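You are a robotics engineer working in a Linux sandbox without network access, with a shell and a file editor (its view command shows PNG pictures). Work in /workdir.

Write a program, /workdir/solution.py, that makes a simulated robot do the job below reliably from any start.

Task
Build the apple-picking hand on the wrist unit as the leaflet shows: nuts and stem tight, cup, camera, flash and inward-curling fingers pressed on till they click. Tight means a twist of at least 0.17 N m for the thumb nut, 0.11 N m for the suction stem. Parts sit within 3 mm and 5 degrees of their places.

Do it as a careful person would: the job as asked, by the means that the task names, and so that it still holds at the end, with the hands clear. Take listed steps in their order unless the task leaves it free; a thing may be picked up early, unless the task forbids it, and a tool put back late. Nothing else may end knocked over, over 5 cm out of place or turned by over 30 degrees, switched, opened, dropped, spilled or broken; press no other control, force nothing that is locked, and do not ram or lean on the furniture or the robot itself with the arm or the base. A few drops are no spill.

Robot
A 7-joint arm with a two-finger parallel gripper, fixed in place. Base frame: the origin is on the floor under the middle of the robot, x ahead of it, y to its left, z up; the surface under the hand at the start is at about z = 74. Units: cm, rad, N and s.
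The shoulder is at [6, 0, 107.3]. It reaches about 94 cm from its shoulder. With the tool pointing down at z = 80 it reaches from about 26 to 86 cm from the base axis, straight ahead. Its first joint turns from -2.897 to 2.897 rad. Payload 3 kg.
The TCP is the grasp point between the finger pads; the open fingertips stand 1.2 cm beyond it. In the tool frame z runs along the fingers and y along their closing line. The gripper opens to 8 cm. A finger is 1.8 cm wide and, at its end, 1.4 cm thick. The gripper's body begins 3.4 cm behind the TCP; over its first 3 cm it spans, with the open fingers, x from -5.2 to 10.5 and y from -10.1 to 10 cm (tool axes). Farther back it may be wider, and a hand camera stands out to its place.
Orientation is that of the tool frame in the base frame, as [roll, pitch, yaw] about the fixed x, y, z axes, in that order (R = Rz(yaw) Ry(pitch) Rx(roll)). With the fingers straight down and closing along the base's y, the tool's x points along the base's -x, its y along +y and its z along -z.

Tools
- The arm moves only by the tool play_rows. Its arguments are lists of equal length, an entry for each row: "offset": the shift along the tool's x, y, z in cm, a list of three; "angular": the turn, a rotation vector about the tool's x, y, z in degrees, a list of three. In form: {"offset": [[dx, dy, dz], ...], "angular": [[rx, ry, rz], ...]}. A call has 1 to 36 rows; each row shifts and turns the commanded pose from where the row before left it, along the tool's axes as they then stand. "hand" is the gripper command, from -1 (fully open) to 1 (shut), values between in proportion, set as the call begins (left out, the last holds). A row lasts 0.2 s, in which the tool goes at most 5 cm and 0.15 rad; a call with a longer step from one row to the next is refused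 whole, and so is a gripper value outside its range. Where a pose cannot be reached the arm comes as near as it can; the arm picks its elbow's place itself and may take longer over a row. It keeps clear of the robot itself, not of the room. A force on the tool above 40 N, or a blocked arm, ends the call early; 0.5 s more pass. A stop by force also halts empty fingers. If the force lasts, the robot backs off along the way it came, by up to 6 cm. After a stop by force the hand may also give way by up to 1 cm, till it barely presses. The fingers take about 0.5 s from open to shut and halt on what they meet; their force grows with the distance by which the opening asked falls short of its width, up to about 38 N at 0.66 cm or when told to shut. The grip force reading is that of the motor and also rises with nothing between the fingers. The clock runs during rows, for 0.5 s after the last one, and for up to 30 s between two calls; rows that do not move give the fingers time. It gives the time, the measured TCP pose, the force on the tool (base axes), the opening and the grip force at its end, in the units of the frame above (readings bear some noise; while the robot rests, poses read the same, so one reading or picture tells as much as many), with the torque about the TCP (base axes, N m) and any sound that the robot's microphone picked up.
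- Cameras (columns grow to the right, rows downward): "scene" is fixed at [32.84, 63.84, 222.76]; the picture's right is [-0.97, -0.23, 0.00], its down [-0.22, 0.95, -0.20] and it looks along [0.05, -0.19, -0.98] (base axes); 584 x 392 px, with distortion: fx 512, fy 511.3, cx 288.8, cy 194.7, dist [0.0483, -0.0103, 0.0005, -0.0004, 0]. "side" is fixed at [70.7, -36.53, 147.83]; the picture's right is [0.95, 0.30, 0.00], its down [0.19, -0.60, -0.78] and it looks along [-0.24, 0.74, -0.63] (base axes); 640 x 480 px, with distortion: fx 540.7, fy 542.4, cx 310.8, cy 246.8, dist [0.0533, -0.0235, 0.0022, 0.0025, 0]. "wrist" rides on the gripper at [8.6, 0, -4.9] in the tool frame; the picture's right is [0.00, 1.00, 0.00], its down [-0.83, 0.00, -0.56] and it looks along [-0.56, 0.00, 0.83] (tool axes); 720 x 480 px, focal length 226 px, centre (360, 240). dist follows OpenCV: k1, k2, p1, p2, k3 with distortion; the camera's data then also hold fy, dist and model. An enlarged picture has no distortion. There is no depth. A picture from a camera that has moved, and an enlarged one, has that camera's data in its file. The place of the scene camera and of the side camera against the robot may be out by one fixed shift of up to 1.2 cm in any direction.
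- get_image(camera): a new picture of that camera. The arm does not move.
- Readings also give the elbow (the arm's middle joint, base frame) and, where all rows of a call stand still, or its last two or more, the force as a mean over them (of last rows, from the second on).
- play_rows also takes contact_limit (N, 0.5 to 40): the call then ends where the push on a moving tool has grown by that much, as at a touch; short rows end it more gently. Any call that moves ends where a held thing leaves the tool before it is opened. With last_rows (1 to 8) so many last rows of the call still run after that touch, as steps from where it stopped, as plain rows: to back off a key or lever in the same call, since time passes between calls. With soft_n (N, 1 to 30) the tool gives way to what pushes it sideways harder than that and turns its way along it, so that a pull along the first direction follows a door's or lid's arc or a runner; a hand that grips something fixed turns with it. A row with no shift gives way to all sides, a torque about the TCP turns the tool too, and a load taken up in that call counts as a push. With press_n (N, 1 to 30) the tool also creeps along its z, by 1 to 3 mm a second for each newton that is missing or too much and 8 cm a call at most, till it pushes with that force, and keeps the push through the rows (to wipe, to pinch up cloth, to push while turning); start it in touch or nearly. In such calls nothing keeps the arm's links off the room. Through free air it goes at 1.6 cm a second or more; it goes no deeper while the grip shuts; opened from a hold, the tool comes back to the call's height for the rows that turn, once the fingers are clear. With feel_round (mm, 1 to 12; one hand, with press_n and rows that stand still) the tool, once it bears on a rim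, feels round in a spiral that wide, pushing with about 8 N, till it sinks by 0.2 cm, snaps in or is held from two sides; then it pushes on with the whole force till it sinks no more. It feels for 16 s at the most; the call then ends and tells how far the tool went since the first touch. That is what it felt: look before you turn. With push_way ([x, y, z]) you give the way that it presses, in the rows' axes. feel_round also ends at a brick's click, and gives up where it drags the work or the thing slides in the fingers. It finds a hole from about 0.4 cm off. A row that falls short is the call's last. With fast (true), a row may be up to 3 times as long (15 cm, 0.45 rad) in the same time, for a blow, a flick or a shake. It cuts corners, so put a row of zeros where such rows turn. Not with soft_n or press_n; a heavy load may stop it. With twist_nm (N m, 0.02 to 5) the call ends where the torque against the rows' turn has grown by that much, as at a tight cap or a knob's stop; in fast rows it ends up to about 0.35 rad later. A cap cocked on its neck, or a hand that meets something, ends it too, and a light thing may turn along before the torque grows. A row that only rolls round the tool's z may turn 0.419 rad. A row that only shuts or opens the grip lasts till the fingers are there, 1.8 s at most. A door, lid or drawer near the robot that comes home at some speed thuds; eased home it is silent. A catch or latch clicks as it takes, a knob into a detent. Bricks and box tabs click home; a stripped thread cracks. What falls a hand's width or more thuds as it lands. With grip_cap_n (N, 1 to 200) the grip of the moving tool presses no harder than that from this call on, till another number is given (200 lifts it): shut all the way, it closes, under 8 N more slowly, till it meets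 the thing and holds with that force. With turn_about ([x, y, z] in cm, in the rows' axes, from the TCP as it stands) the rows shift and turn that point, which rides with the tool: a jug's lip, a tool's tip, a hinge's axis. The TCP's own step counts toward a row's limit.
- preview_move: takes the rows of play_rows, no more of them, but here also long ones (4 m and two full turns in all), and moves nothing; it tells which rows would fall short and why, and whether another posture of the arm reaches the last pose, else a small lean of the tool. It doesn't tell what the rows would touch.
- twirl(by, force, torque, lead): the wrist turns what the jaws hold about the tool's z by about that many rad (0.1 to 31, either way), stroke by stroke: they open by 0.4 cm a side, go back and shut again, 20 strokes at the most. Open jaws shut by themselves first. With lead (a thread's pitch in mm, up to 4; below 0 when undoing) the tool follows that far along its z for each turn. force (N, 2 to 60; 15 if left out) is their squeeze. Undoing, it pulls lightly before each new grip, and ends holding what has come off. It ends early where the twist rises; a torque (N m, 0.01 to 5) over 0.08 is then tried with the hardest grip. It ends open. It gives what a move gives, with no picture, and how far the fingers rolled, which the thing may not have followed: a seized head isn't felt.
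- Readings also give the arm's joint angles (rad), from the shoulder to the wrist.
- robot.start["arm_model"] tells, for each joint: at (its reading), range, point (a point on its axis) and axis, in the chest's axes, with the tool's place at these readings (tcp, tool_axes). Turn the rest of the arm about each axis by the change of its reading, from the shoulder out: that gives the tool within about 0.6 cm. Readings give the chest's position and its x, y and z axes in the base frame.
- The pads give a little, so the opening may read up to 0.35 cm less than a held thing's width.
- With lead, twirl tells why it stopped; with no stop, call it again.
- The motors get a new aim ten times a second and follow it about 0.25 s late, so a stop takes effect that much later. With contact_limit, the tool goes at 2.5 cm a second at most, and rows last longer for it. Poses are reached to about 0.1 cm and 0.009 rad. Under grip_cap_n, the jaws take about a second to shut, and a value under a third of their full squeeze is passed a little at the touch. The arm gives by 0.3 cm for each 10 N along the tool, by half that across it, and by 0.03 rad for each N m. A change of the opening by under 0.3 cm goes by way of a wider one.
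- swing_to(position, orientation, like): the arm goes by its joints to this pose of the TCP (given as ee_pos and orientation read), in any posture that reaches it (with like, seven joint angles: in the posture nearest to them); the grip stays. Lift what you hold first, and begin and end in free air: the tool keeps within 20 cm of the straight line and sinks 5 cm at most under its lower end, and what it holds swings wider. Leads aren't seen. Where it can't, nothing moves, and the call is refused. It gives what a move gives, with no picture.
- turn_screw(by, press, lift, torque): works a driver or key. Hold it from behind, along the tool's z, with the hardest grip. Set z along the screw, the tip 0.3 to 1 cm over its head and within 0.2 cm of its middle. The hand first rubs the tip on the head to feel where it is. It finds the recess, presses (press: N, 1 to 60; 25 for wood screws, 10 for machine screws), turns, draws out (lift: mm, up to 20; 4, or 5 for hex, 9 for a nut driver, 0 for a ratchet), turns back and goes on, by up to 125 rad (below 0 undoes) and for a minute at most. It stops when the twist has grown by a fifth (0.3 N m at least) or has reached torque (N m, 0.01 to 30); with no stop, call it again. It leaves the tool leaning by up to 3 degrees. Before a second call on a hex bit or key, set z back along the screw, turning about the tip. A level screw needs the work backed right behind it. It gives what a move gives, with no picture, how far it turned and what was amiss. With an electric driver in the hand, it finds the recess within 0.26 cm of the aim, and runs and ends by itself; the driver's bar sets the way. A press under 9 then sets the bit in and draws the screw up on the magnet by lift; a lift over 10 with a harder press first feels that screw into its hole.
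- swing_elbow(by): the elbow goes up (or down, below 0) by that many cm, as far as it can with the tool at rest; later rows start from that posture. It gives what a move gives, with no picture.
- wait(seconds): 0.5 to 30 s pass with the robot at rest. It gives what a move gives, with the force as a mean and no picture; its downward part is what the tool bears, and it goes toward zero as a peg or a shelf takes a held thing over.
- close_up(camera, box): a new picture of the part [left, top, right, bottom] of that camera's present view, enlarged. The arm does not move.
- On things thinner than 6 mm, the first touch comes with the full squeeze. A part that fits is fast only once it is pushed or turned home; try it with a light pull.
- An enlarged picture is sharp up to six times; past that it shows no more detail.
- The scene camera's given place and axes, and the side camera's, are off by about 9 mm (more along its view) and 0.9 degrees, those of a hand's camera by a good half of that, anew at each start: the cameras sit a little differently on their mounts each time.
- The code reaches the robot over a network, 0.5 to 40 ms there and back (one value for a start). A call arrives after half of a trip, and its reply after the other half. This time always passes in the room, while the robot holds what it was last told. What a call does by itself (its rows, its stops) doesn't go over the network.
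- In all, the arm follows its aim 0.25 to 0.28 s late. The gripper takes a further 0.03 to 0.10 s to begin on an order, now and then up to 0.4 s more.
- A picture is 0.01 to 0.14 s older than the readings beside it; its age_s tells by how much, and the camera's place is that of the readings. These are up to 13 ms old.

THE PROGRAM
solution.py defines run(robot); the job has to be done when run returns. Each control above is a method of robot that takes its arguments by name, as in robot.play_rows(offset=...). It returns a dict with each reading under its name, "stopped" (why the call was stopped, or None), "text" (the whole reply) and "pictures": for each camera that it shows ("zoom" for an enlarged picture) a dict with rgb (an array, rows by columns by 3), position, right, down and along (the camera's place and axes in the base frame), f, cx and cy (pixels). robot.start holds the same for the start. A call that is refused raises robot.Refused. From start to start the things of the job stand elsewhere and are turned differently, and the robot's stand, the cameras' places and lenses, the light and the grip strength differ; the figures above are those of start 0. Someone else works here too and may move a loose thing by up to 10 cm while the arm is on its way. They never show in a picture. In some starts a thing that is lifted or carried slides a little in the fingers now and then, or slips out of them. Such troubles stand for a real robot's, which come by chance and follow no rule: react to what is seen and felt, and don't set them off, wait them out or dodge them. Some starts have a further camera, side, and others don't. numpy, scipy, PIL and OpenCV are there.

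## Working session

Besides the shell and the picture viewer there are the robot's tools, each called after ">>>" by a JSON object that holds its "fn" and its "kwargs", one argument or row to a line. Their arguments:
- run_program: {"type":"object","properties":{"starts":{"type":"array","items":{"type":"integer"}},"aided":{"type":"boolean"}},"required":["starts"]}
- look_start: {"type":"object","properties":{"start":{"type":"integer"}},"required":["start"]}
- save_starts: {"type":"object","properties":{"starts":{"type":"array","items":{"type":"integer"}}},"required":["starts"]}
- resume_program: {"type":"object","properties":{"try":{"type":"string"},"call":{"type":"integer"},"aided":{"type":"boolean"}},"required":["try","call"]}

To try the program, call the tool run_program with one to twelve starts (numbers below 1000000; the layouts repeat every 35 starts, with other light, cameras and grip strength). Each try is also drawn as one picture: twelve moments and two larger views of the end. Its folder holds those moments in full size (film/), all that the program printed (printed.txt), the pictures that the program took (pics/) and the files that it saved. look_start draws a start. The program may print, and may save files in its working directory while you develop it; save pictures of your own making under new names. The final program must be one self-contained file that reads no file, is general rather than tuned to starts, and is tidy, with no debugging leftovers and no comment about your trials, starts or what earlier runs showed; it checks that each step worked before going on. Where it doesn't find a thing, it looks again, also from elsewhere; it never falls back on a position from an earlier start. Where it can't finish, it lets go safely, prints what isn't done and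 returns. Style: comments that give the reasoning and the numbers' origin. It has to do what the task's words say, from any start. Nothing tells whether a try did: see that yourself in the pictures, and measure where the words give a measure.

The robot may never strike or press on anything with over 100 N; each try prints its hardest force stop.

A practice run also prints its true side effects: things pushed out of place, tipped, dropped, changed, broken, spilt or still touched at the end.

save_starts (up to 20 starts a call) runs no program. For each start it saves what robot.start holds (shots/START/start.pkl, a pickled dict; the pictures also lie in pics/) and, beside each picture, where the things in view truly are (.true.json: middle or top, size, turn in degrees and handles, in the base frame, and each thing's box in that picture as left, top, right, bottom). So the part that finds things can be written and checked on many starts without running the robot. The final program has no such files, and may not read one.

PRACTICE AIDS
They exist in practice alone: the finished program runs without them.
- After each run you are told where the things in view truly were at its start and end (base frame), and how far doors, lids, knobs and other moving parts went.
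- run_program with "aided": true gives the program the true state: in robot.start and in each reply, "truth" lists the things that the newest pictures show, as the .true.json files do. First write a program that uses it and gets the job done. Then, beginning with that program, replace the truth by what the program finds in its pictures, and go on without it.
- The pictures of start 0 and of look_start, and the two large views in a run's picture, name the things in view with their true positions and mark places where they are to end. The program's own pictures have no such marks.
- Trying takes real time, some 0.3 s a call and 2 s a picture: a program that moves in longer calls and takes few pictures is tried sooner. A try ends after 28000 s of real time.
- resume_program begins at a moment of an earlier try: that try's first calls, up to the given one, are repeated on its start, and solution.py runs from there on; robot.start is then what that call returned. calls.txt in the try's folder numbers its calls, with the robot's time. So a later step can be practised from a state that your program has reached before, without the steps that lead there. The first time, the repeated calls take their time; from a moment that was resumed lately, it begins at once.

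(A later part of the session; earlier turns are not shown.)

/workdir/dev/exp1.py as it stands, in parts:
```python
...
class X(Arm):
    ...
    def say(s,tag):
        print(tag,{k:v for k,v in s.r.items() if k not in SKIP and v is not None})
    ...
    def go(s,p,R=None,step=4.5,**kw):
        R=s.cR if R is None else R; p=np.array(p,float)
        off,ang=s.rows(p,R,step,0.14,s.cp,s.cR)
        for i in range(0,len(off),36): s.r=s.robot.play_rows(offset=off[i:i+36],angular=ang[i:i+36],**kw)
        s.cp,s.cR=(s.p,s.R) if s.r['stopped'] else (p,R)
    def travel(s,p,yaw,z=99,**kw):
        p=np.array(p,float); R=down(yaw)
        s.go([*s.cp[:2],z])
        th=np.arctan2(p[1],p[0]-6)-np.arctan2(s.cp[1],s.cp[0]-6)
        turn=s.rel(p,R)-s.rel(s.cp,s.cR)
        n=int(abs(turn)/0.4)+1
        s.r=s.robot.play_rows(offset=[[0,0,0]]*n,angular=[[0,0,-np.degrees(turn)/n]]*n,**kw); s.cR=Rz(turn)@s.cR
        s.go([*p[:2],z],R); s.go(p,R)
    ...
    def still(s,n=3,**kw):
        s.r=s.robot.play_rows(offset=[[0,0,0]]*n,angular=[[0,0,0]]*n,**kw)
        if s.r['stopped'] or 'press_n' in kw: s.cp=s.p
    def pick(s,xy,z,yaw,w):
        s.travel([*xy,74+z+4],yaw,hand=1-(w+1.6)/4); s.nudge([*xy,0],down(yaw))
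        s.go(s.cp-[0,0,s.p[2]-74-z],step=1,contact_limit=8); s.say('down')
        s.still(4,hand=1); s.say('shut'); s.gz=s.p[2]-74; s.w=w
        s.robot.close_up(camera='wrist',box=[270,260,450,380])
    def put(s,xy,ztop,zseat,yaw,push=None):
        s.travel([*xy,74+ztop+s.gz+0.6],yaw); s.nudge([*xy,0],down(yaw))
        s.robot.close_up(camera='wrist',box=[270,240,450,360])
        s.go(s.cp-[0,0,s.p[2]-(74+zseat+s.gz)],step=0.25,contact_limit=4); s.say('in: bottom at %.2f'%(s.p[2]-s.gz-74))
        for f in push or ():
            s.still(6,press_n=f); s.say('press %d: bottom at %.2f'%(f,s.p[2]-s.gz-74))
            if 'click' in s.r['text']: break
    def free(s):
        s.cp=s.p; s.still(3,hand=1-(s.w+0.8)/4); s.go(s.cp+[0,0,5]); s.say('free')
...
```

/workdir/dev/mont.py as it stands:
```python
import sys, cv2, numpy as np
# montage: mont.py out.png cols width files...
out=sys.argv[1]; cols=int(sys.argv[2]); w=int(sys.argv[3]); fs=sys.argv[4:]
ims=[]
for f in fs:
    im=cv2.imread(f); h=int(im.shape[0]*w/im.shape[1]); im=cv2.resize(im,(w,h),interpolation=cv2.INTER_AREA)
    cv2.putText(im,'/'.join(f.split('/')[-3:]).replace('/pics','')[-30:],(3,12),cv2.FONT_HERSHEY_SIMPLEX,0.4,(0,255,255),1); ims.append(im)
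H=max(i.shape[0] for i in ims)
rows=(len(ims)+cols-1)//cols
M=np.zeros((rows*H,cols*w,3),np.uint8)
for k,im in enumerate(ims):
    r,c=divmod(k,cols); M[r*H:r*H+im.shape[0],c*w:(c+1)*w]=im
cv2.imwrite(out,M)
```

```bash
cd /workdir; cat runs/007*/printed.txt;  python3 dev/mont.py pics/m1.png 4 480 $(ls runs/007*/pics/*zoom.png)
```

```text
  nudged 4 [-0.07 -0.06 -0.  ] [-1.  2. -0.]
down {'time_s': 11.3, 'ee_pos': [25.99, 38.47, 75.87], 'contact_force': [0.2, 0.1, -0.2], 'wrist_torque': [0.0, 0.04, 0.02], 'grip_width': 5.3, 'finger_force': 0.1}
shut {'time_s': 12.9, 'ee_pos': [26.03, 38.48, 75.88], 'contact_force': [-0.1, 0.0, -0.4], 'mean force': [-0.19, -0.23, 0.21], 'wrist_torque': [-0.05, 0.01, -0.03], 'grip_width': 3.61, 'finger_force': 38.2}
  nudged 4 [-0.04  0.05 -0.  ] [-1.  2. -2.]
in: bottom at 9.47 {'stopped': "stopped in row 10: the force on the tool changed by as much as was asked; the commanded pose now lies on the row's line, as far along as the tool got", 'time_s': 24.8, 'ee_pos': [44.5, 44.58, 85.35], 'contact_force': [-0.9, -0.7, -0.6], 'wrist_torque': [-0.03, -0.03, -0.03], 'grip_width': 3.61, 'finger_force': 37.9, 'stopped in row 10': "the force on the tool changed by as much as was asked; the commanded pose now lies on the row's line, as far along as the tool got"}
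free {'time_s': 26.9, 'ee_pos': [44.48, 44.54, 90.35], 'contact_force': [0.4, 0.1, -0.1], 'wrist_torque': [0.0, 0.02, 0.04], 'grip_width': 4.49, 'finger_force': 0.0}
  nudged 4 [ 0.01 -0.01 -0.  ] [ 0. -3.  1.]
down {'time_s': 37.1, 'ee_pos': [29.17, 31.63, 76.42], 'contact_force': [-1.6, -0.1, -0.2], 'wrist_torque': [0.0, 0.0, 0.01], 'grip_width': 3.6, 'finger_force': 0.0}
shut {'time_s': 38.6, 'ee_pos': [29.16, 31.62, 76.39], 'contact_force': [-0.2, -0.2, 0.0], 'mean force': [-0.08, -0.17, 0.0], 'wrist_torque': [-0.02, 0.02, 0.0], 'grip_width': 1.89, 'finger_force': 37.5}
  nudged 0 [ 0.02  0.03 -0.  ] [ 2. -4. -1.]
in: bottom at 6.54 {'stopped': "stopped in row 6: the force on the tool changed by as much as was asked; the commanded pose now lies on the row's line, as far along as the tool got", 'time_s': 46.0, 'ee_pos': [47.85, 47.83, 82.93], 'contact_force': [-0.6, 0.2, 0.2], 'wrist_torque': [-0.01, -0.01, 0.03], 'grip_width': 1.89, 'finger_force': 37.8, 'stopped in row 6': "the force on the tool changed by as much as was asked; the commanded pose now lies on the row's line, as far along as the tool got"}
free {'time_s': 48.4, 'ee_pos': [47.89, 47.91, 87.83], 'contact_force': [1.3, -0.1, 0.3], 'wrist_torque': [-0.05, 0.01, 0.02], 'grip_width': 2.84, 'finger_force': 0.1}
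  nudged 3 [ 0.02 -0.   -0.  ] [-2.  1.  4.]
down {'time_s': 58.7, 'ee_pos': [28.08, 66.74, 76.08], 'contact_force': [-0.2, 0.9, -0.4], 'wrist_torque': [0.02, -0.02, 0.02], 'grip_width': 4.42, 'finger_force': 0.0}
shut {'time_s': 60.3, 'ee_pos': [28.07, 66.75, 76.09], 'contact_force': [0.4, 0.2, 0.1], 'mean force': [0.09, -0.14, 0.21], 'wrist_torque': [0.02, 0.03, 0.01], 'grip_width': 2.7, 'finger_force': 37.9}
  nudged 3 [ 0.03  0.01 -0.  ] [-0.  3.  3.]
in: bottom at 7.43 {'stopped': "stopped in row 18: the force on the tool changed by as much as was asked; the commanded pose now lies on the row's line, as far along as the tool got", 'time_s': 72.7, 'ee_pos': [44.53, 44.49, 83.52], 'contact_force': [-0.2, -0.1, 1.4], 'wrist_torque': [0.07, 0.06, 0.03], 'grip_width': 2.7, 'finger_force': 38.2, 'stopped in row 18': "the force on the tool changed by as much as was asked; the commanded pose now lies on the row's line, as far along as the tool got"}
free {'time_s': 74.8, 'ee_pos': [44.75, 44.41, 88.6], 'contact_force': [0.0, -0.2, -0.3], 'wrist_torque': [-0.01, 0.02, 0.01], 'grip_width': 3.6, 'finger_force': 0.2}
  nudged 4 [ 0.02 -0.05 -0.  ] [ 1. -0. -4.]
down {'time_s': 85.8, 'ee_pos': [32.77, 50.69, 76.21], 'contact_force': [-0.1, -0.4, 0.6], 'wrist_torque': [0.02, -0.04, 0.01], 'grip_width': 4.08, 'finger_force': 0.1}
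shut {'time_s': 87.4, 'ee_pos': [32.77, 50.7, 76.21], 'contact_force': [-0.4, 0.5, 0.4], 'mean force': [-0.11, -0.03, 0.02], 'wrist_torque': [-0.01, 0.03, 0.01], 'grip_width': 2.4, 'finger_force': 37.6}
  nudged 4 [-0.02 -0.06 -0.  ] [-4.  3.  3.]
in: bottom at 8.65 {'stopped': "stopped in row 8: the force on the tool changed by as much as was asked; the commanded pose now lies on the row's line, as far along as the tool got", 'time_s': 98.8, 'ee_pos': [41.11, 41.1, 84.86], 'contact_force': [-0.2, -0.2, 0.8], 'wrist_torque': [0.04, 0.0, 0.0], 'grip_width': 2.4, 'finger_force': 38.2, 'stopped in row 8': "the force on the tool changed by as much as was asked; the commanded pose now lies on the row's line, as far along as the tool got"}
twirl {'time_s': 162.3, 'ee_pos': [41.17, 41.16, 84.52], 'contact_force': [0.2, 0.2, 0.0], 'mean force': [-0.13, -0.35, 0.08], 'wrist_torque': [0.01, 0.02, -0.02], 'grip_width': 3.8, 'finger_force': 0.0, 'fingers rolled': 17.977, 'strokes': 7}
[3.14, 0.004, 1.646] [1.463, 0.428, -0.574, 2.238, 0.417, 0.581, 2.072]
twirl {'time_s': 225.0, 'ee_pos': [41.15, 41.14, 84.29], 'contact_force': [0.9, 0.1, 0.5], 'mean force': [-0.11, 0.07, -0.09], 'wrist_torque': [0.0, -0.04, -0.02], 'grip_width': 3.78, 'finger_force': 0.0, 'fingers rolled': 15.708, 'strokes': 6}
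[-3.129, 0.009, 1.634] [1.468, 0.44, -0.581, 2.225, 0.431, 0.6, 2.072]
```

View /workdir/pics/m1.png

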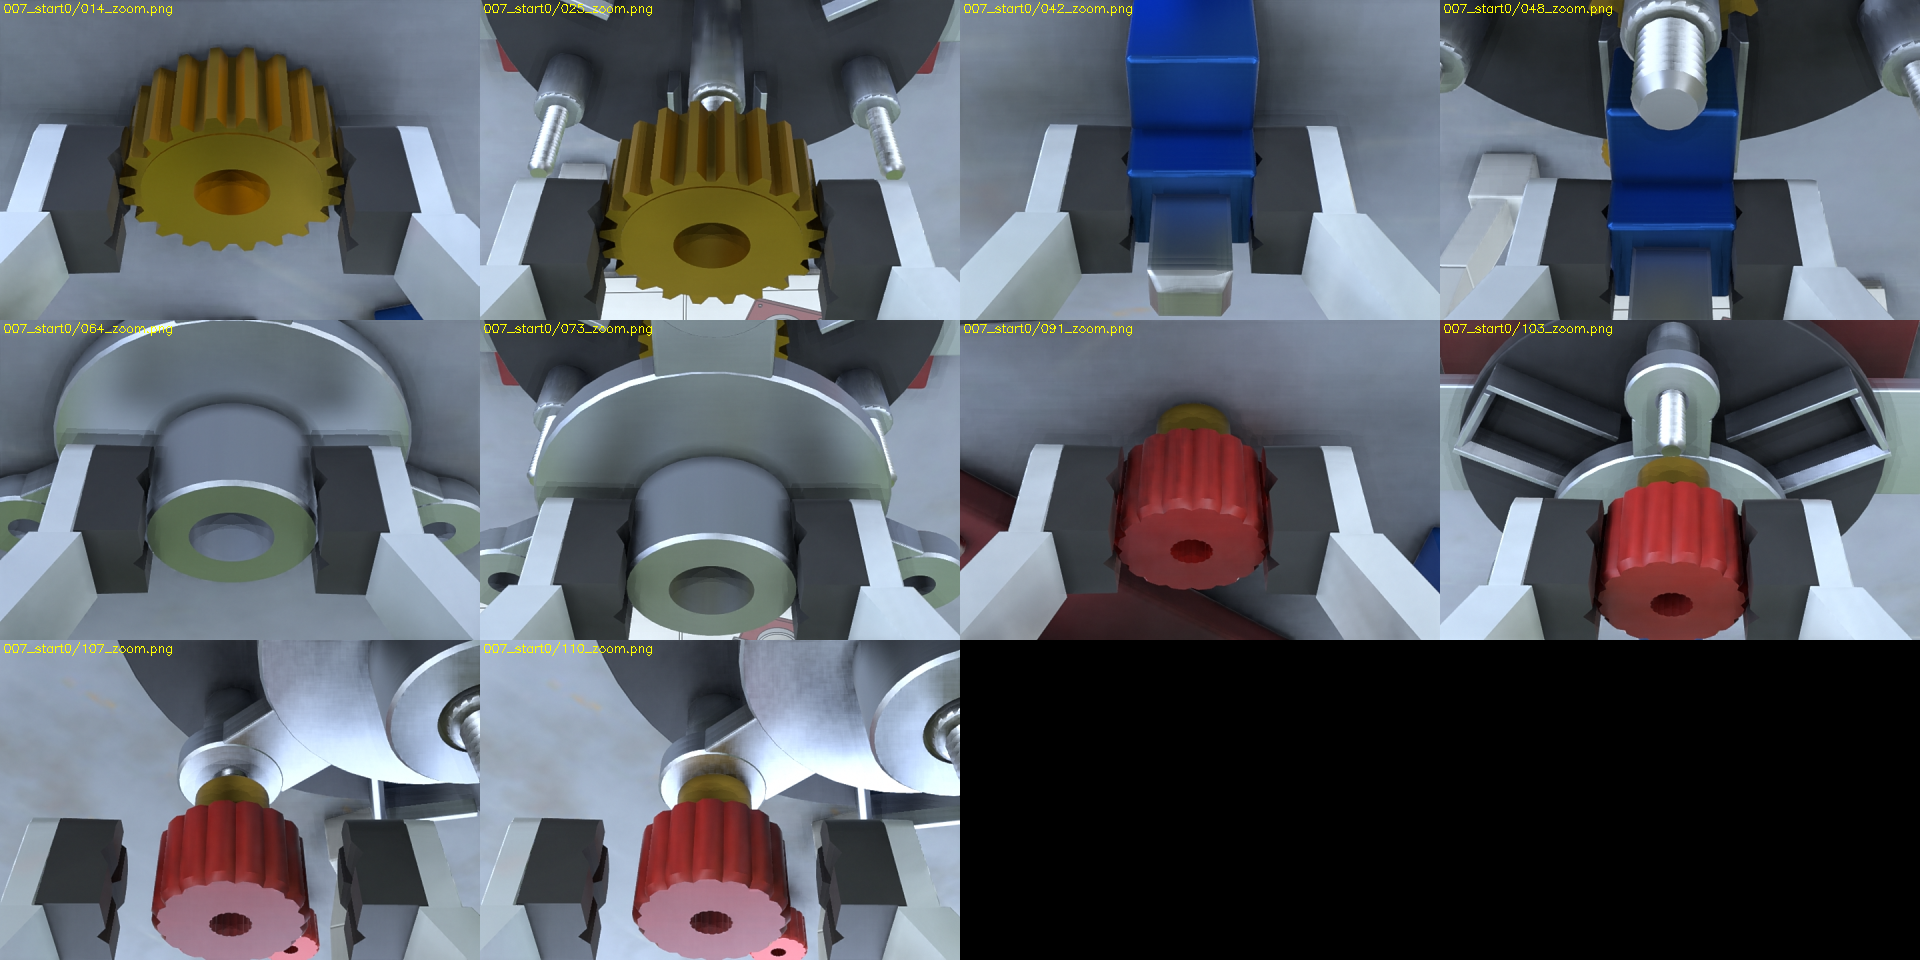

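```bash
cd /workdir; tail -5 runs/007*/calls.txt; sed '/^def run/,$d' dev/exp1.py > dev/exp2.py; cat >> dev/exp2.py <<'EOF'
def run(robot):
    a=X(robot); rad=np.radians
    U=np.array([44.555,44.56]); uy=-0.783; B=np.array([.135,-.125])
    at=lambda r,d:U+r*np.array([np.cos(uy+rad(d)),np.sin(uy+rad(d))])
    a.go(a.cp-[0,0,5.1],step=1)
    a.r=robot.twirl(by=10,force=15,torque=0.22,lead=1.0); print(a.r['text'])
    a.cp,a.cR=a.p,a.R; a.go(a.cp+[0,0,5]); a.still(3,hand=0)
    def roll(by,step,lead=0,**kw):
        n=int(np.ceil(abs(by)/step))
        a.r=robot.play_rows(offset=[[0,0,lead*by/n/2/np.pi]]*n,angular=[[0,0,np.degrees(by)/n]]*n,**kw)
    def room(): return a.r["joints allow a turn about the tool's z of"]
    def screw(xy,w,n):
        for i in range(n):
            a.still(2,hand=1-(w+0.7)/4)
            t=a.r['time_s']; roll(room()[1]+0.15,0.44,fast=True); t1=a.r['time_s']
            a.still(1,hand=1,grip_cap_n=8); t2=a.r['time_s']; a.say(' gripped')
            y0=a.r['joint angles'][6]
            roll(room()[0]-0.15,0.41,0.1,twist_nm=0.06); a.say('stroke'); print('   times',t1-t,t2-t1,a.r['time_s']-t2,'turned',a.r['joint angles'][6]-y0)
            if a.r['stopped']: break
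    a.pick(np.array([44.7,25.0]),2.3,rad(-80),2.45); a.put(at(4.8,30),9.45,8,uy+rad(270))
    screw(0,2.45,9)
    robot.close_up(camera='wrist',box=[270,240,450,360])
    a.still(1,grip_cap_n=200)
    a.r=robot.twirl(by=6,force=15,torque=0.22,lead=1.0); print(a.r['text'])
    a.cp,a.cR=a.p,a.R; a.go(a.cp+[0,0,5])
    # finger that stands next to the stem goes on the knuckle (order does not matter in this test)
    a.pick([58.9,50.1],9.8,rad(-46+180),1.8)
    a.go(a.cp+[0,0,14]); X.travel.__defaults__=(104,)
    a.put(at(4.6,90),9.6,8.0,uy+rad(270),push=(8,15,22,30)); a.free()
    a.pick(B+[26.422,48.715],2.6,0.068+np.pi,4.36); a.put(at(9.7,180),5.8,4.4,uy+np.pi,push=(8,15,22,30)); a.free()
    robot.close_up(camera='wrist',box=[220,130,520,330])
EOF
cp dev/exp2.py solution.py
```

```text
89 162.3 s twirl
90 162.3 s close_up
91 225.0 s twirl
92 225.1 s close_up
93 226.1 s play_rows
```

>>> {"fn": "resume_program", "kwargs": {
  "try": "007_start0",
  "call": 93
}}

```text
start 0: the program ran to its end; ended at 446 s after 106 calls; force stops 1, the hardest at 40 N; side effects: none; picture: runs/008_start0/film.png
truly, at the start (base frame, cm): drive gear middle [26.1, 38.5, 74.8], turned 39.0 degrees; knuckle block middle [28.6, 31.1, 75.9], turned 41.0 degrees; knuckle block middle [37.2, 57.7, 75.9], turned -95.0 degrees; knuckle block middle [20.4, 46.1, 75.9], turned -158.0 degrees; three-armed cover middle [27.4, 67.7, 75.1], turned -146.0 degrees; thumb nut middle [32.8, 50.7, 75.2], turned -135.0 degrees; thumb nut middle [85.8, 22.4, 75.2], turned -144.0 degrees; thumb nut middle [44.7, 25.0, 75.2], turned 26.0 degrees; suction stem middle [53.0, 51.3, 75.6], turned -21.0 degrees; suction cup middle [11.0, 70.5, 75.4], turned -45.0 degrees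; fruit camera middle [26.6, 48.6, 75.6], turned 4.0 degrees; flash head middle [53.2, 35.5, 75.6], turned 58.0 degrees; curved finger middle [46.9, 30.1, 79.4], turned -153.0 degrees; curved finger middle [73.0, 13.1, 79.4], turned 80.0 degrees; curved finger middle [58.9, 50.1, 79.4], turned -46.0 degrees
truly, at the end (base frame, cm): drive gear middle [44.5, 44.5, 80.6], turned -6.0 degrees; knuckle block middle [47.2, 47.2, 81.7], turned 45.0 degrees; knuckle block middle [37.2, 57.7, 75.9], turned -95.0 degrees; knuckle block middle [20.4, 46.1, 75.9], turned -158.0 degrees; three-armed cover middle [44.2, 45.8, 82.5], turned -165.0 degrees; thumb nut middle [41.2, 41.2, 83.3], turned 119.0 degrees; thumb nut middle [85.8, 22.4, 75.2], turned -144.0 degrees; thumb nut middle [49.2, 43.3, 83.3], turned -50.0 degrees; suction stem middle [53.0, 51.3, 75.6], turned -21.0 degrees; suction cup middle [11.0, 70.5, 75.4], turned -45.0 degrees; fruit camera middle [37.7, 51.4, 80.3], turned -45.0 degrees; flash head middle [53.2, 35.5, 75.6], turned 58.0 degrees; curved finger middle [46.9, 30.1, 79.4], turned -154.0 degrees; curved finger middle [73.0, 13.1, 79.4], turned 80.0 degrees; curved finger middle [47.7, 47.8, 87.7], turned 46.0 degrees; hand leaflet middle [74.9, 58.8, 87.3], turned -43.0 degrees
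4, 'finger_force': 38.0}
free {'time_s': 416.7, 'ee_pos': [47.76, 47.67, 95.55], 'contact_force': [-0.6, 0.2, 0.1], 'wrist_torque': [0.05, -0.06, 0.02], 'grip_width': 2.56, 'finger_force': 0.1}
  nudged 1 [-0.  0. -0.] [ 6.  0. -3.]
down {'time_s': 424.5, 'ee_pos': [26.46, 48.54, 76.58], 'contact_force': [0.5, -0.6, 1.3], 'wrist_torque': [0.02, 0.0, 0.01], 'grip_width': 5.93, 'finger_force': 0.0}
shut {'time_s': 426.1, 'ee_pos': [26.46, 48.54, 76.6], 'contact_force': [0.2, -0.5, 0.1], 'mean force': [0.11, -0.02, 0.05], 'wrist_torque': [0.0, -0.04, -0.03], 'grip_width': 4.36, 'finger_force': 37.8}
  nudged 2 [ 0.02  0.03 -0.  ] [ 2. 10. -1.]
in: bottom at 5.32 {'stopped': "stopped in row 3: the force on the tool changed by as much as was asked; the commanded pose now lies on the row's line, as far along as the tool got", 'time_s': 436.1, 'ee_pos': [37.61, 51.4, 81.92], 'contact_force': [0.3, 3.2, -0.6], 'wrist_torque': [0.07, -0.01, 0.02], 'grip_width': 4.32, 'finger_force': 37.6, 'stops so far': '1, the hardest at 40 N', 'stopped in row 3': "the force on the tool changed by as much as was asked; the commanded pose now lies on the row's line, as far along as the tool got"}
press 8: bottom at 4.47 {'time_s': 437.9, 'ee_pos': [37.63, 51.48, 81.07], 'contact_force': [1.1, 8.0, 1.1], 'mean force': [-0.71, 3.15, 2.62], 'wrist_torque': [-0.45, 0.17, -0.03], 'grip_width': 4.32, 'finger_force': 38.2, 'heard': 'snap', 'stops so far': '1, the hardest at 40 N'}
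press 15: bottom at 4.47 {'time_s': 439.7, 'ee_pos': [37.63, 51.48, 81.07], 'contact_force': [-4.5, -2.5, 18.0], 'mean force': [-3.25, 0.32, 13.98], 'wrist_torque': [-0.19, 0.17, 0.0], 'grip_width': 4.36, 'finger_force': 37.5, 'stops so far': '1, the hardest at 40 N'}
press 22: bottom at 4.47 {'time_s': 441.4, 'ee_pos': [37.63, 51.48, 81.07], 'contact_force': [-3.8, -3.3, 22.3], 'mean force': [-4.96, -2.38, 21.12], 'wrist_torque': [-0.28, 0.21, -0.04], 'grip_width': 4.36, 'finger_force': 37.9, 'stops so far': '1, the hardest at 40 N'}
press 30: bottom at 4.47 {'time_s': 443.2, 'ee_pos': [37.63, 51.48, 81.07], 'contact_force': [-7.0, -6.1, 30.7], 'mean force': [-6.76, -5.61, 28.73], 'wrist_torque': [-0.22, 0.21, -0.05], 'grip_width': 4.36, 'finger_force': 38.7, 'stops so far': '1, the hardest at 40 N'}
free {'time_s': 446.1, 'ee_pos': [37.78, 51.31, 84.51], 'contact_force': [-0.6, -0.6, -0.2], 'wrist_torque': [0.01, -0.01, 0.01], 'grip_width': 5.17, 'finger_force': 0.0, 'stops so far': '1, the hardest at 40 N'}
```

```bash
cd /workdir; cat runs/008*/printed.txt | cut -c1-420;  python3 dev/mont.py pics/m1.png 4 480 $(ls runs/008*/pics/*zoom.png | tail -8)
```

```text
time_s: 274.2
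ee_pos: [41.15, 41.17, 84.64]
orientation: [3.136, -0.006, -1.725]
contact_force: [-0.5, 0.7, 0.3]
mean force: [0.07, -0.12, 0.05]
wrist_torque: [-0.02, 0.01, 0.03]
grip_width: 3.77
finger_force: 0.1
joint angles: [0.808, 0.354, 0.052, 2.248, -0.031, 0.55, -0.532]
elbow: [18.37, 13.78, 134.32]
chest position: [0.01, 0.01, 107.3]
chest axes: [[1.0, 0.0, 0.0], [0.0, 1.0, 0.0], [0.0, 0.0, 1.0]]
fingers rolled: 6.336
strokes: 5
stopped: the twist at the wrist rose to the torque asked for
  nudged 4 [-0.04 -0.08 -0.  ] [1. 9. 0.]
down {'time_s': 288.0, 'ee_pos': [44.74, 24.96, 76.29], 'contact_force': [0.5, 0.5, -0.3], 'wrist_torque': [0.0, 0.01, 0.0], 'grip_width': 4.06, 'finger_force': 0.1}
shut {'time_s': 289.6, 'ee_pos': [44.72, 24.95, 76.28], 'contact_force': [-0.1, -0.1, 0.4], 'mean force': [0.05, 0.12, 0.1], 'wrist_torque': [0.0, 0.01, 0.02], 'grip_width': 2.32, 'finger_force': 37.5}
  nudged 4 [ 0.08  0.05 -0.  ] [ 5.  7. -4.]
in: bottom at 8.62 {'stopped': "stopped in row 8: the force on the tool changed by as much as was asked; the commanded pose now lies on the row's line, as far along as the tool got", 'time_s': 303.0, 'ee_pos': [49.16, 43.28, 84.9], 'contact_force': [-0.2, 0.3, -0.4], 'wrist_torque': [-0.03, 0.05, 0.0], 'grip_width': 2.32, 'finger_force': 38.1, 'stopped in row 8': "the force on the tool changed by as much as was asked
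 gripped {'time_s': 308.0, 'ee_pos': [49.18, 43.27, 84.88], 'contact_force': [-1.9, -0.1, 1.1], 'mean force': [-1.17, -0.33, 0.03], 'wrist_torque': [-0.04, 0.01, 0.03], 'grip_width': 2.47, 'finger_force': 7.4}
stroke {'time_s': 311.6, 'ee_pos': [49.2, 43.26, 84.79], 'contact_force': [-0.6, -3.2, 0.0], 'wrist_torque': [-0.02, -0.04, -0.03], 'grip_width': 2.35, 'finger_force': 7.5}
   times 2.6999999999999886 1.1000000000000227 3.6000000000000227 turned 5.538
 gripped {'time_s': 318.3, 'ee_pos': [49.2, 43.32, 84.71], 'contact_force': [-3.8, -1.7, -0.1], 'mean force': [-0.96, -0.53, 0.03], 'wrist_torque': [0.01, 0.01, 0.03], 'grip_width': 2.45, 'finger_force': 7.0}
stroke {'time_s': 321.9, 'ee_pos': [49.19, 43.29, 84.59], 'contact_force': [-4.1, -1.7, -0.4], 'wrist_torque': [-0.03, -0.07, -0.03], 'grip_width': 2.35, 'finger_force': 6.8}
   times 3.5 2.1000000000000227 3.599999999999966 turned 5.533
 gripped {'time_s': 329.0, 'ee_pos': [49.18, 43.33, 84.65], 'contact_force': [-3.2, -0.7, 1.1], 'mean force': [-1.57, -0.76, 0.35], 'wrist_torque': [0.0, -0.06, 0.02], 'grip_width': 2.43, 'finger_force': 5.4}
stroke {'time_s': 332.6, 'ee_pos': [49.19, 43.35, 84.46], 'contact_force': [-4.7, 2.2, 0.1], 'wrist_torque': [0.01, 0.07, -0.01], 'grip_width': 2.35, 'finger_force': 9.1}
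   times 3.6000000000000227 1.1999999999999886 3.6000000000000227 turned 5.5329999999999995
 gripped {'time_s': 338.9, 'ee_pos': [49.19, 43.35, 84.4], 'contact_force': [-4.2, -1.6, 1.1], 'mean force': [-3.11, -0.69, 0.39], 'wrist_torque': [0.05, -0.07, 0.03], 'grip_width': 2.42, 'finger_force': 4.9}
stroke {'time_s': 342.5, 'ee_pos': [49.2, 43.28, 84.27], 'contact_force': [-4.1, -3.3, -0.2], 'wrist_torque': [0.03, 0.0, -0.04], 'grip_width': 2.36, 'finger_force': 6.0}
   times 3.3999999999999773 1.3999999999999773 3.6000000000000227 turned 5.527
 gripped {'time_s': 348.6, 'ee_pos': [49.19, 43.39, 84.31], 'contact_force': [-4.4, -1.5, 1.4], 'mean force': [-2.37, -0.57, 0.49], 'wrist_torque': [-0.05, -0.08, 0.01], 'grip_width': 2.44, 'finger_force': 9.1}
stroke {'time_s': 352.2, 'ee_pos': [49.2, 43.27, 84.14], 'contact_force': [-4.5, -1.1, -0.7], 'wrist_torque': [0.01, -0.04, 0.0], 'grip_width': 2.39, 'finger_force': 6.9}
   times 3.400000000000034 1.3000000000000114 3.599999999999966 turned 5.5280000000000005
 gripped {'time_s': 358.4, 'ee_pos': [49.19, 43.31, 84.14], 'contact_force': [-3.1, -1.5, 0.9], 'mean force': [-2.32, -0.58, 0.38], 'wrist_torque': [0.03, -0.03, -0.01], 'grip_width': 2.43, 'finger_force': 5.7}
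stroke {'time_s': 361.9, 'ee_pos': [49.16, 43.39, 83.99], 'contact_force': [-3.7, 1.6, 0.2], 'wrist_torque': [-0.03, -0.03, -0.02], 'grip_width': 2.35, 'finger_force': 9.4}
   times 3.3999999999999773 1.3999999999999773 3.5 turned 5.5169999999999995
 gripped {'time_s': 368.6, 'ee_pos': [49.21, 43.32, 84.0], 'contact_force': [-1.7, 0.0, -0.9], 'mean force': [-1.42, -0.2, 0.35], 'wrist_torque': [-0.02, 0.04, 0.01], 'grip_width': 2.42, 'finger_force': 5.4}
stroke {'stopped': 'stopped in row 3: the torque grew by the amount asked; the commanded pose is now the measured one', 'time_s': 369.7, 'ee_pos': [49.21, 43.32, 84.0], 'contact_force': [-0.8, 0.7, 1.8], 'wrist_torque': [0.04, -0.05, -0.01], 'grip_width': 2.39, 'finger_force': 5.1, 'stopped in row 3': 'the torque grew by the amount asked; the commanded pose is now the measured one'}
   times 3.400000000000034 1.3000000000000114 1.099999999999966 turned 0.4109999999999996
time_s: 382.4
ee_pos: [49.21, 43.31, 84.0]
orientation: [-3.14, 0.0, 1.016]
contact_force: [-0.1, -0.1, 0.0]
mean force: [0.05, 0.1, -0.1]
wrist_torque: [0.04, 0.01, -0.01]
grip_width: 3.76
finger_force: 0.1
joint angles: [0.028, 0.724, 0.803, 1.939, -0.728, 0.796, -2.913]
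elbow: [31.08, 6.62, 126.81]
chest position: [0.01, 0.01, 107.3]
chest axes: [[1.0, 0.0, 0.0], [0.0, 1.0, 0.0], [0.0, 0.0, 1.0]]
fingers rolled: 0.192
strokes: 2
stopped: the twist at the wrist rose to the torque asked for
  nudged 2 [-0.03  0.   -0.  ] [ 1. -4.  3.]
down {'time_s': 393.8, 'ee_pos': [58.98, 49.95, 83.88], 'contact_force': [1.1, 0.7, -0.1], 'wrist_torque': [-0.01, -0.02, 0.0], 'grip_width': 3.36, 'finger_force': 0.0}
shut {'time_s': 395.3, 'ee_pos': [58.98, 49.96, 83.89], 'contact_force': [-0.4, -0.2, -0.4], 'mean force': [0.11, 0.14, 0.29], 'wrist_torque': [-0.01, -0.05, 0.0], 'grip_width': 1.74, 'finger_force': 37.8}
  nudged 2 [ 0.01 -0.03 -0.  ] [ 2. -1. -0.]
in: bottom at 8.20 {'stopped': "stopped in row 10: the force on the tool changed by as much as was asked; the commanded pose now lies on the row's line, as far along as the tool got", 'time_s': 405.8, 'ee_pos': [47.74, 47.83, 92.09], 'contact_force': [-0.4, 0.6, -0.8], 'wrist_torque': [-0.01, -0.04, -0.02], 'grip_width': 1.74, 'finger_force': 38.7, 'heard': 'snap', 'stopped in row 10': "the force on the tool changed 
press 8: bottom at 8.20 {'time_s': 407.6, 'ee_pos': [47.78, 47.88, 92.09], 'contact_force': [-0.5, -2.0, 8.1], 'mean force': [-1.03, -1.68, 7.1], 'wrist_torque': [-0.21, 0.13, 0.01], 'grip_width': 1.74, 'finger_force': 37.7}
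press 15: bottom at 8.20 {'time_s': 409.3, 'ee_pos': [47.76, 47.88, 92.09], 'contact_force': [-0.3, -1.2, 14.8], 'mean force': [-0.68, -1.86, 13.97], 'wrist_torque': [-0.14, 0.15, 0.03], 'grip_width': 1.74, 'finger_force': 38.3}
press 22: bottom at 8.18 {'time_s': 411.1, 'ee_pos': [47.84, 48.01, 92.07], 'contact_force': [-1.4, -3.1, 19.7], 'mean force': [-0.91, -2.53, 20.32], 'wrist_torque': [-0.26, 0.17, 0.01], 'grip_width': 1.74, 'finger_force': 37.9}
press 30: bottom at 8.17 {'time_s': 412.8, 'ee_pos': [47.89, 48.06, 92.06], 'contact_force': [-1.7, -2.5, 29.8], 'mean force': [-1.42, -2.8, 28.32], 'wrist_torque': [-0.2, 0.21, -0.02], 'grip_width': 1.74, 'finger_force': 38.0}
free {'time_s': 416.7, 'ee_pos': [47.76, 47.67, 95.55], 'contact_force': [-0.6, 0.2, 0.1], 'wrist_torque': [0.05, -0.06, 0.02], 'grip_width': 2.56, 'finger_force': 0.1}
  nudged 1 [-0.  0. -0.] [ 6.  0. -3.]
down {'time_s': 424.5, 'ee_pos': [26.46, 48.54, 76.58], 'contact_force': [0.5, -0.6, 1.3], 'wrist_torque': [0.02, 0.0, 0.01], 'grip_width': 5.93, 'finger_force': 0.0}
shut {'time_s': 426.1, 'ee_pos': [26.46, 48.54, 76.6], 'contact_force': [0.2, -0.5, 0.1], 'mean force': [0.11, -0.02, 0.05], 'wrist_torque': [0.0, -0.04, -0.03], 'grip_width': 4.36, 'finger_force': 37.8}
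  nudged 2 [ 0.02  0.03 -0.  ] [ 2. 10. -1.]
in: bottom at 5.32 {'stopped': "stopped in row 3: the force on the tool changed by as much as was asked; the commanded pose now lies on the row's line, as far along as the tool got", 'time_s': 436.1, 'ee_pos': [37.61, 51.4, 81.92], 'contact_force': [0.3, 3.2, -0.6], 'wrist_torque': [0.07, -0.01, 0.02], 'grip_width': 4.32, 'finger_force': 37.6, 'stops so far': '1, the hardest at 40 N', 'stopped in row 3': "the force o
press 8: bottom at 4.47 {'time_s': 437.9, 'ee_pos': [37.63, 51.48, 81.07], 'contact_force': [1.1, 8.0, 1.1], 'mean force': [-0.71, 3.15, 2.62], 'wrist_torque': [-0.45, 0.17, -0.03], 'grip_width': 4.32, 'finger_force': 38.2, 'heard': 'snap', 'stops so far': '1, the hardest at 40 N'}
press 15: bottom at 4.47 {'time_s': 439.7, 'ee_pos': [37.63, 51.48, 81.07], 'contact_force': [-4.5, -2.5, 18.0], 'mean force': [-3.25, 0.32, 13.98], 'wrist_torque': [-0.19, 0.17, 0.0], 'grip_width': 4.36, 'finger_force': 37.5, 'stops so far': '1, the hardest at 40 N'}
press 22: bottom at 4.47 {'time_s': 441.4, 'ee_pos': [37.63, 51.48, 81.07], 'contact_force': [-3.8, -3.3, 22.3], 'mean force': [-4.96, -2.38, 21.12], 'wrist_torque': [-0.28, 0.21, -0.04], 'grip_width': 4.36, 'finger_force': 37.9, 'stops so far': '1, the hardest at 40 N'}
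press 30: bottom at 4.47 {'time_s': 443.2, 'ee_pos': [37.63, 51.48, 81.07], 'contact_force': [-7.0, -6.1, 30.7], 'mean force': [-6.76, -5.61, 28.73], 'wrist_torque': [-0.22, 0.21, -0.05], 'grip_width': 4.36, 'finger_force': 38.7, 'stops so far': '1, the hardest at 40 N'}
free {'time_s': 446.1, 'ee_pos': [37.78, 51.31, 84.51], 'contact_force': [-0.6, -0.6, -0.2], 'wrist_torque': [0.01, -0.01, 0.01], 'grip_width': 5.17, 'finger_force': 0.0, 'stops so far': '1, the hardest at 40 N'}
```

```bash
cd /workdir; ls; ls dev runs; wc -l dev/*.py; cat dev/geo.py
```

```text
dev
pics
runs
shots
solution.py
start0
dev:
ba0.py
base0.py
exp1.py
exp2.py
fit_parts.py
fit_parts2.py
fit_unit.py
fit_unit2.py
geo.py
mont.py
shapefit.py
unit.pkl
unit2.pkl

runs:
001_start0
003_start0
004_start0
005_start0
006_start0
007_start0
008_start0
   37 dev/ba0.py
   48 dev/base0.py
  105 dev/exp1.py
  123 dev/exp2.py
   49 dev/fit_parts.py
   22 dev/fit_parts2.py
   37 dev/fit_unit.py
   10 dev/fit_unit2.py
   78 dev/geo.py
   13 dev/mont.py
   56 dev/shapefit.py
  578 total
import numpy as np, cv2
from scipy.spatial import ConvexHull
from scipy.spatial.transform import Rotation

def rot(v): return Rotation.from_rotvec(v).as_matrix()
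def rotvec(R): return Rotation.from_matrix(R).as_rotvec()
def unit(v): return v/np.maximum(np.linalg.norm(v,axis=-1,keepdims=True),1e-12)
def pose(p=(0,0,0),R=None,yaw=0.):
    T=np.eye(4); T[:3,:3]=rot([0,0,yaw]) if R is None else R; T[:3,3]=p; return T
def inv(T): return pose(-T[:3,:3].T@T[:3,3],T[:3,:3].T)
def apply(T,P): return np.asarray(P)@T[:3,:3].T+T[:3,3]
def box(x0,x1,y0,y1,z0,z1): return np.array([(x,y,z) for x in (x0,x1) for y in (y0,y1) for z in (z0,z1)],float)
def lathe(*rz,at=(0,0),n=24):
    a=np.arange(n)*2*np.pi/n; k=2/(1+np.cos(np.pi/n))
    return np.concatenate([np.c_[at[0]+k*r*np.cos(a),at[1]+k*r*np.sin(a),np.full(n,z)] for r,z in rz])
def cyl(r,z0,z1,**k): return lathe((r,z0),(r,z1),**k)

class Model:
    def __init__(s,solids,step=0.2):
        s.solids=solids
        planes=[];rows=[];base=0
        for k,(V,col) in enumerate(solids):
            h=ConvexHull(V); eq=h.equations
            planes.append(eq[np.unique(np.round(eq,5)+0.,axis=0,return_index=True)[1]])
            for i,(tri,nb) in enumerate(zip(h.simplices,h.neighbors)):
                for c,j in enumerate(nb):
                    if j>i and eq[i,:3]@eq[j,:3]<0.99999:
                        a,b=np.delete(tri,c)
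                        m=max(1,int(round(np.linalg.norm(V[a]-V[b])/step)))
                        for t in (np.arange(m)+.5)/m: rows.append((base+a,base+b,t,k,*eq[i,:3],*eq[j,:3]))
            base+=len(V)
        s.V=np.concatenate([V for V,c in solids])
        s.planes=np.concatenate(planes); s.first=np.cumsum([0]+[len(p) for p in planes[:-1]])
        r=np.array(rows); a,b,t=r[:,0].astype(int),r[:,1].astype(int),r[:,2:3]
        P=s.V[a]*(1-t)+s.V[b]*t; n1,n2=r[:,4:7],r[:,7:10]; k=r[:,3].astype(int)
        def buried(Q):
            d=s.depths(Q); d[np.arange(len(Q)),k]=1; return (d<0).any(1)
        e=0.004
        c=(n1*n2).sum(1)[:,None]
        u1,u2=unit(n1*c-n2),unit(n2*c-n1)   # along each face, away from the edge
        q1,q2,q3=buried(P+e*n1+3*e*u1),buried(P+e*n2+3*e*u2),buried(P+2*e*unit(n1+n2))
        keep=~((q1&q2)|((q1|q2)&~q3))
        s.a,s.b,s.t,s.k=a[keep],b[keep],t[keep],k[keep]
        s.P,s.n1,s.n2=P[keep],n1[keep],n2[keep]; s.T=unit(s.V[s.b]-s.V[s.a]); s.sharp=c[keep,0]<0.88
    def depths(s,Q):
        return np.maximum.reduceat(Q@s.planes[:,:3].T+s.planes[:,3],s.first,axis=1)
    def hides(s,Q,eye,gap=0.03):
        d=unit(eye-Q); h=(Q+gap*d)@s.planes[:,:3].T+s.planes[:,3]+0.004; w=d@s.planes[:,:3].T
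        t=-h/np.where(np.abs(w)<1e-9,1e-9,w)
        lo=np.maximum.reduceat(np.where(w<0,t,0),s.first,axis=1); hi=np.minimum.reduceat(np.where(w>=0,t,1e3),s.first,axis=1)
        return (np.maximum(lo,0)<hi).any(1)
    def seen(s,eye):
        d=eye-s.P; f1,f2=(d*s.n1).sum(1)>0,(d*s.n2).sum(1)>0
        i=np.flatnonzero(np.where(s.sharp,f1|f2,f1^f2))
        return i[~s.hides(s.P[i],eye)]

class View:
    def __init__(s,c,rgb,mount=None):
        s.given=pose(c['position'],Rotation.from_matrix(np.array([c['right'],c['down'],c['along']]).T).as_matrix())
        s.f,s.c=c['f'],np.array([c['cx'],c['cy']],float)-0.5; s.rgb=rgb; s.set_mount(np.eye(4) if mount is None else mount)
        s.img=cv2.GaussianBlur(np.sqrt(rgb.astype(np.float32)+10),(0,0),0.8)
    def set_mount(s,m): s.T=s.given@m; s.eye=s.T[:3,3]
    def project(s,P):
        q=(P-s.eye)@s.T[:3,:3]; return s.c+s.f*q[...,:2]/np.maximum(q[...,2:],0.1)
    def profiles(s,uv,nrm,L):
        d=np.arange(-L-1,L+2,dtype=float); tan=nrm[:,::-1]*[1,-1]
        acc=0
        for k in (-1.5,0,1.5):
            g=(uv[:,None]+k*tan[:,None]+d[None,:,None]*nrm[:,None]).astype(np.float32)
            acc=acc+cv2.remap(s.img,g[...,0],g[...,1],cv2.INTER_LINEAR,borderMode=cv2.BORDER_REPLICATE)/3
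        return np.linalg.norm(acc[:,2:]-acc[:,:-2],axis=2)/2

def peaks(g,L,floor=0.06):
    """sub-pixel local maxima: offsets and strengths"""
    a,b,c=g[:,:-2],g[:,1:-1],g[:,2:]
    ok=(b>=a)&(b>c)&(b>floor)
    off=np.arange(-L+1,L)+np.where(ok,0.5*(a-c)/np.minimum(a-2*b+c,-1e-9),0)
    return off,np.where(ok,b*b/(b*b+0.25**2)*(0.5+0.5*b/np.maximum(g.max(1,keepdims=True),1e-6)),0)
```

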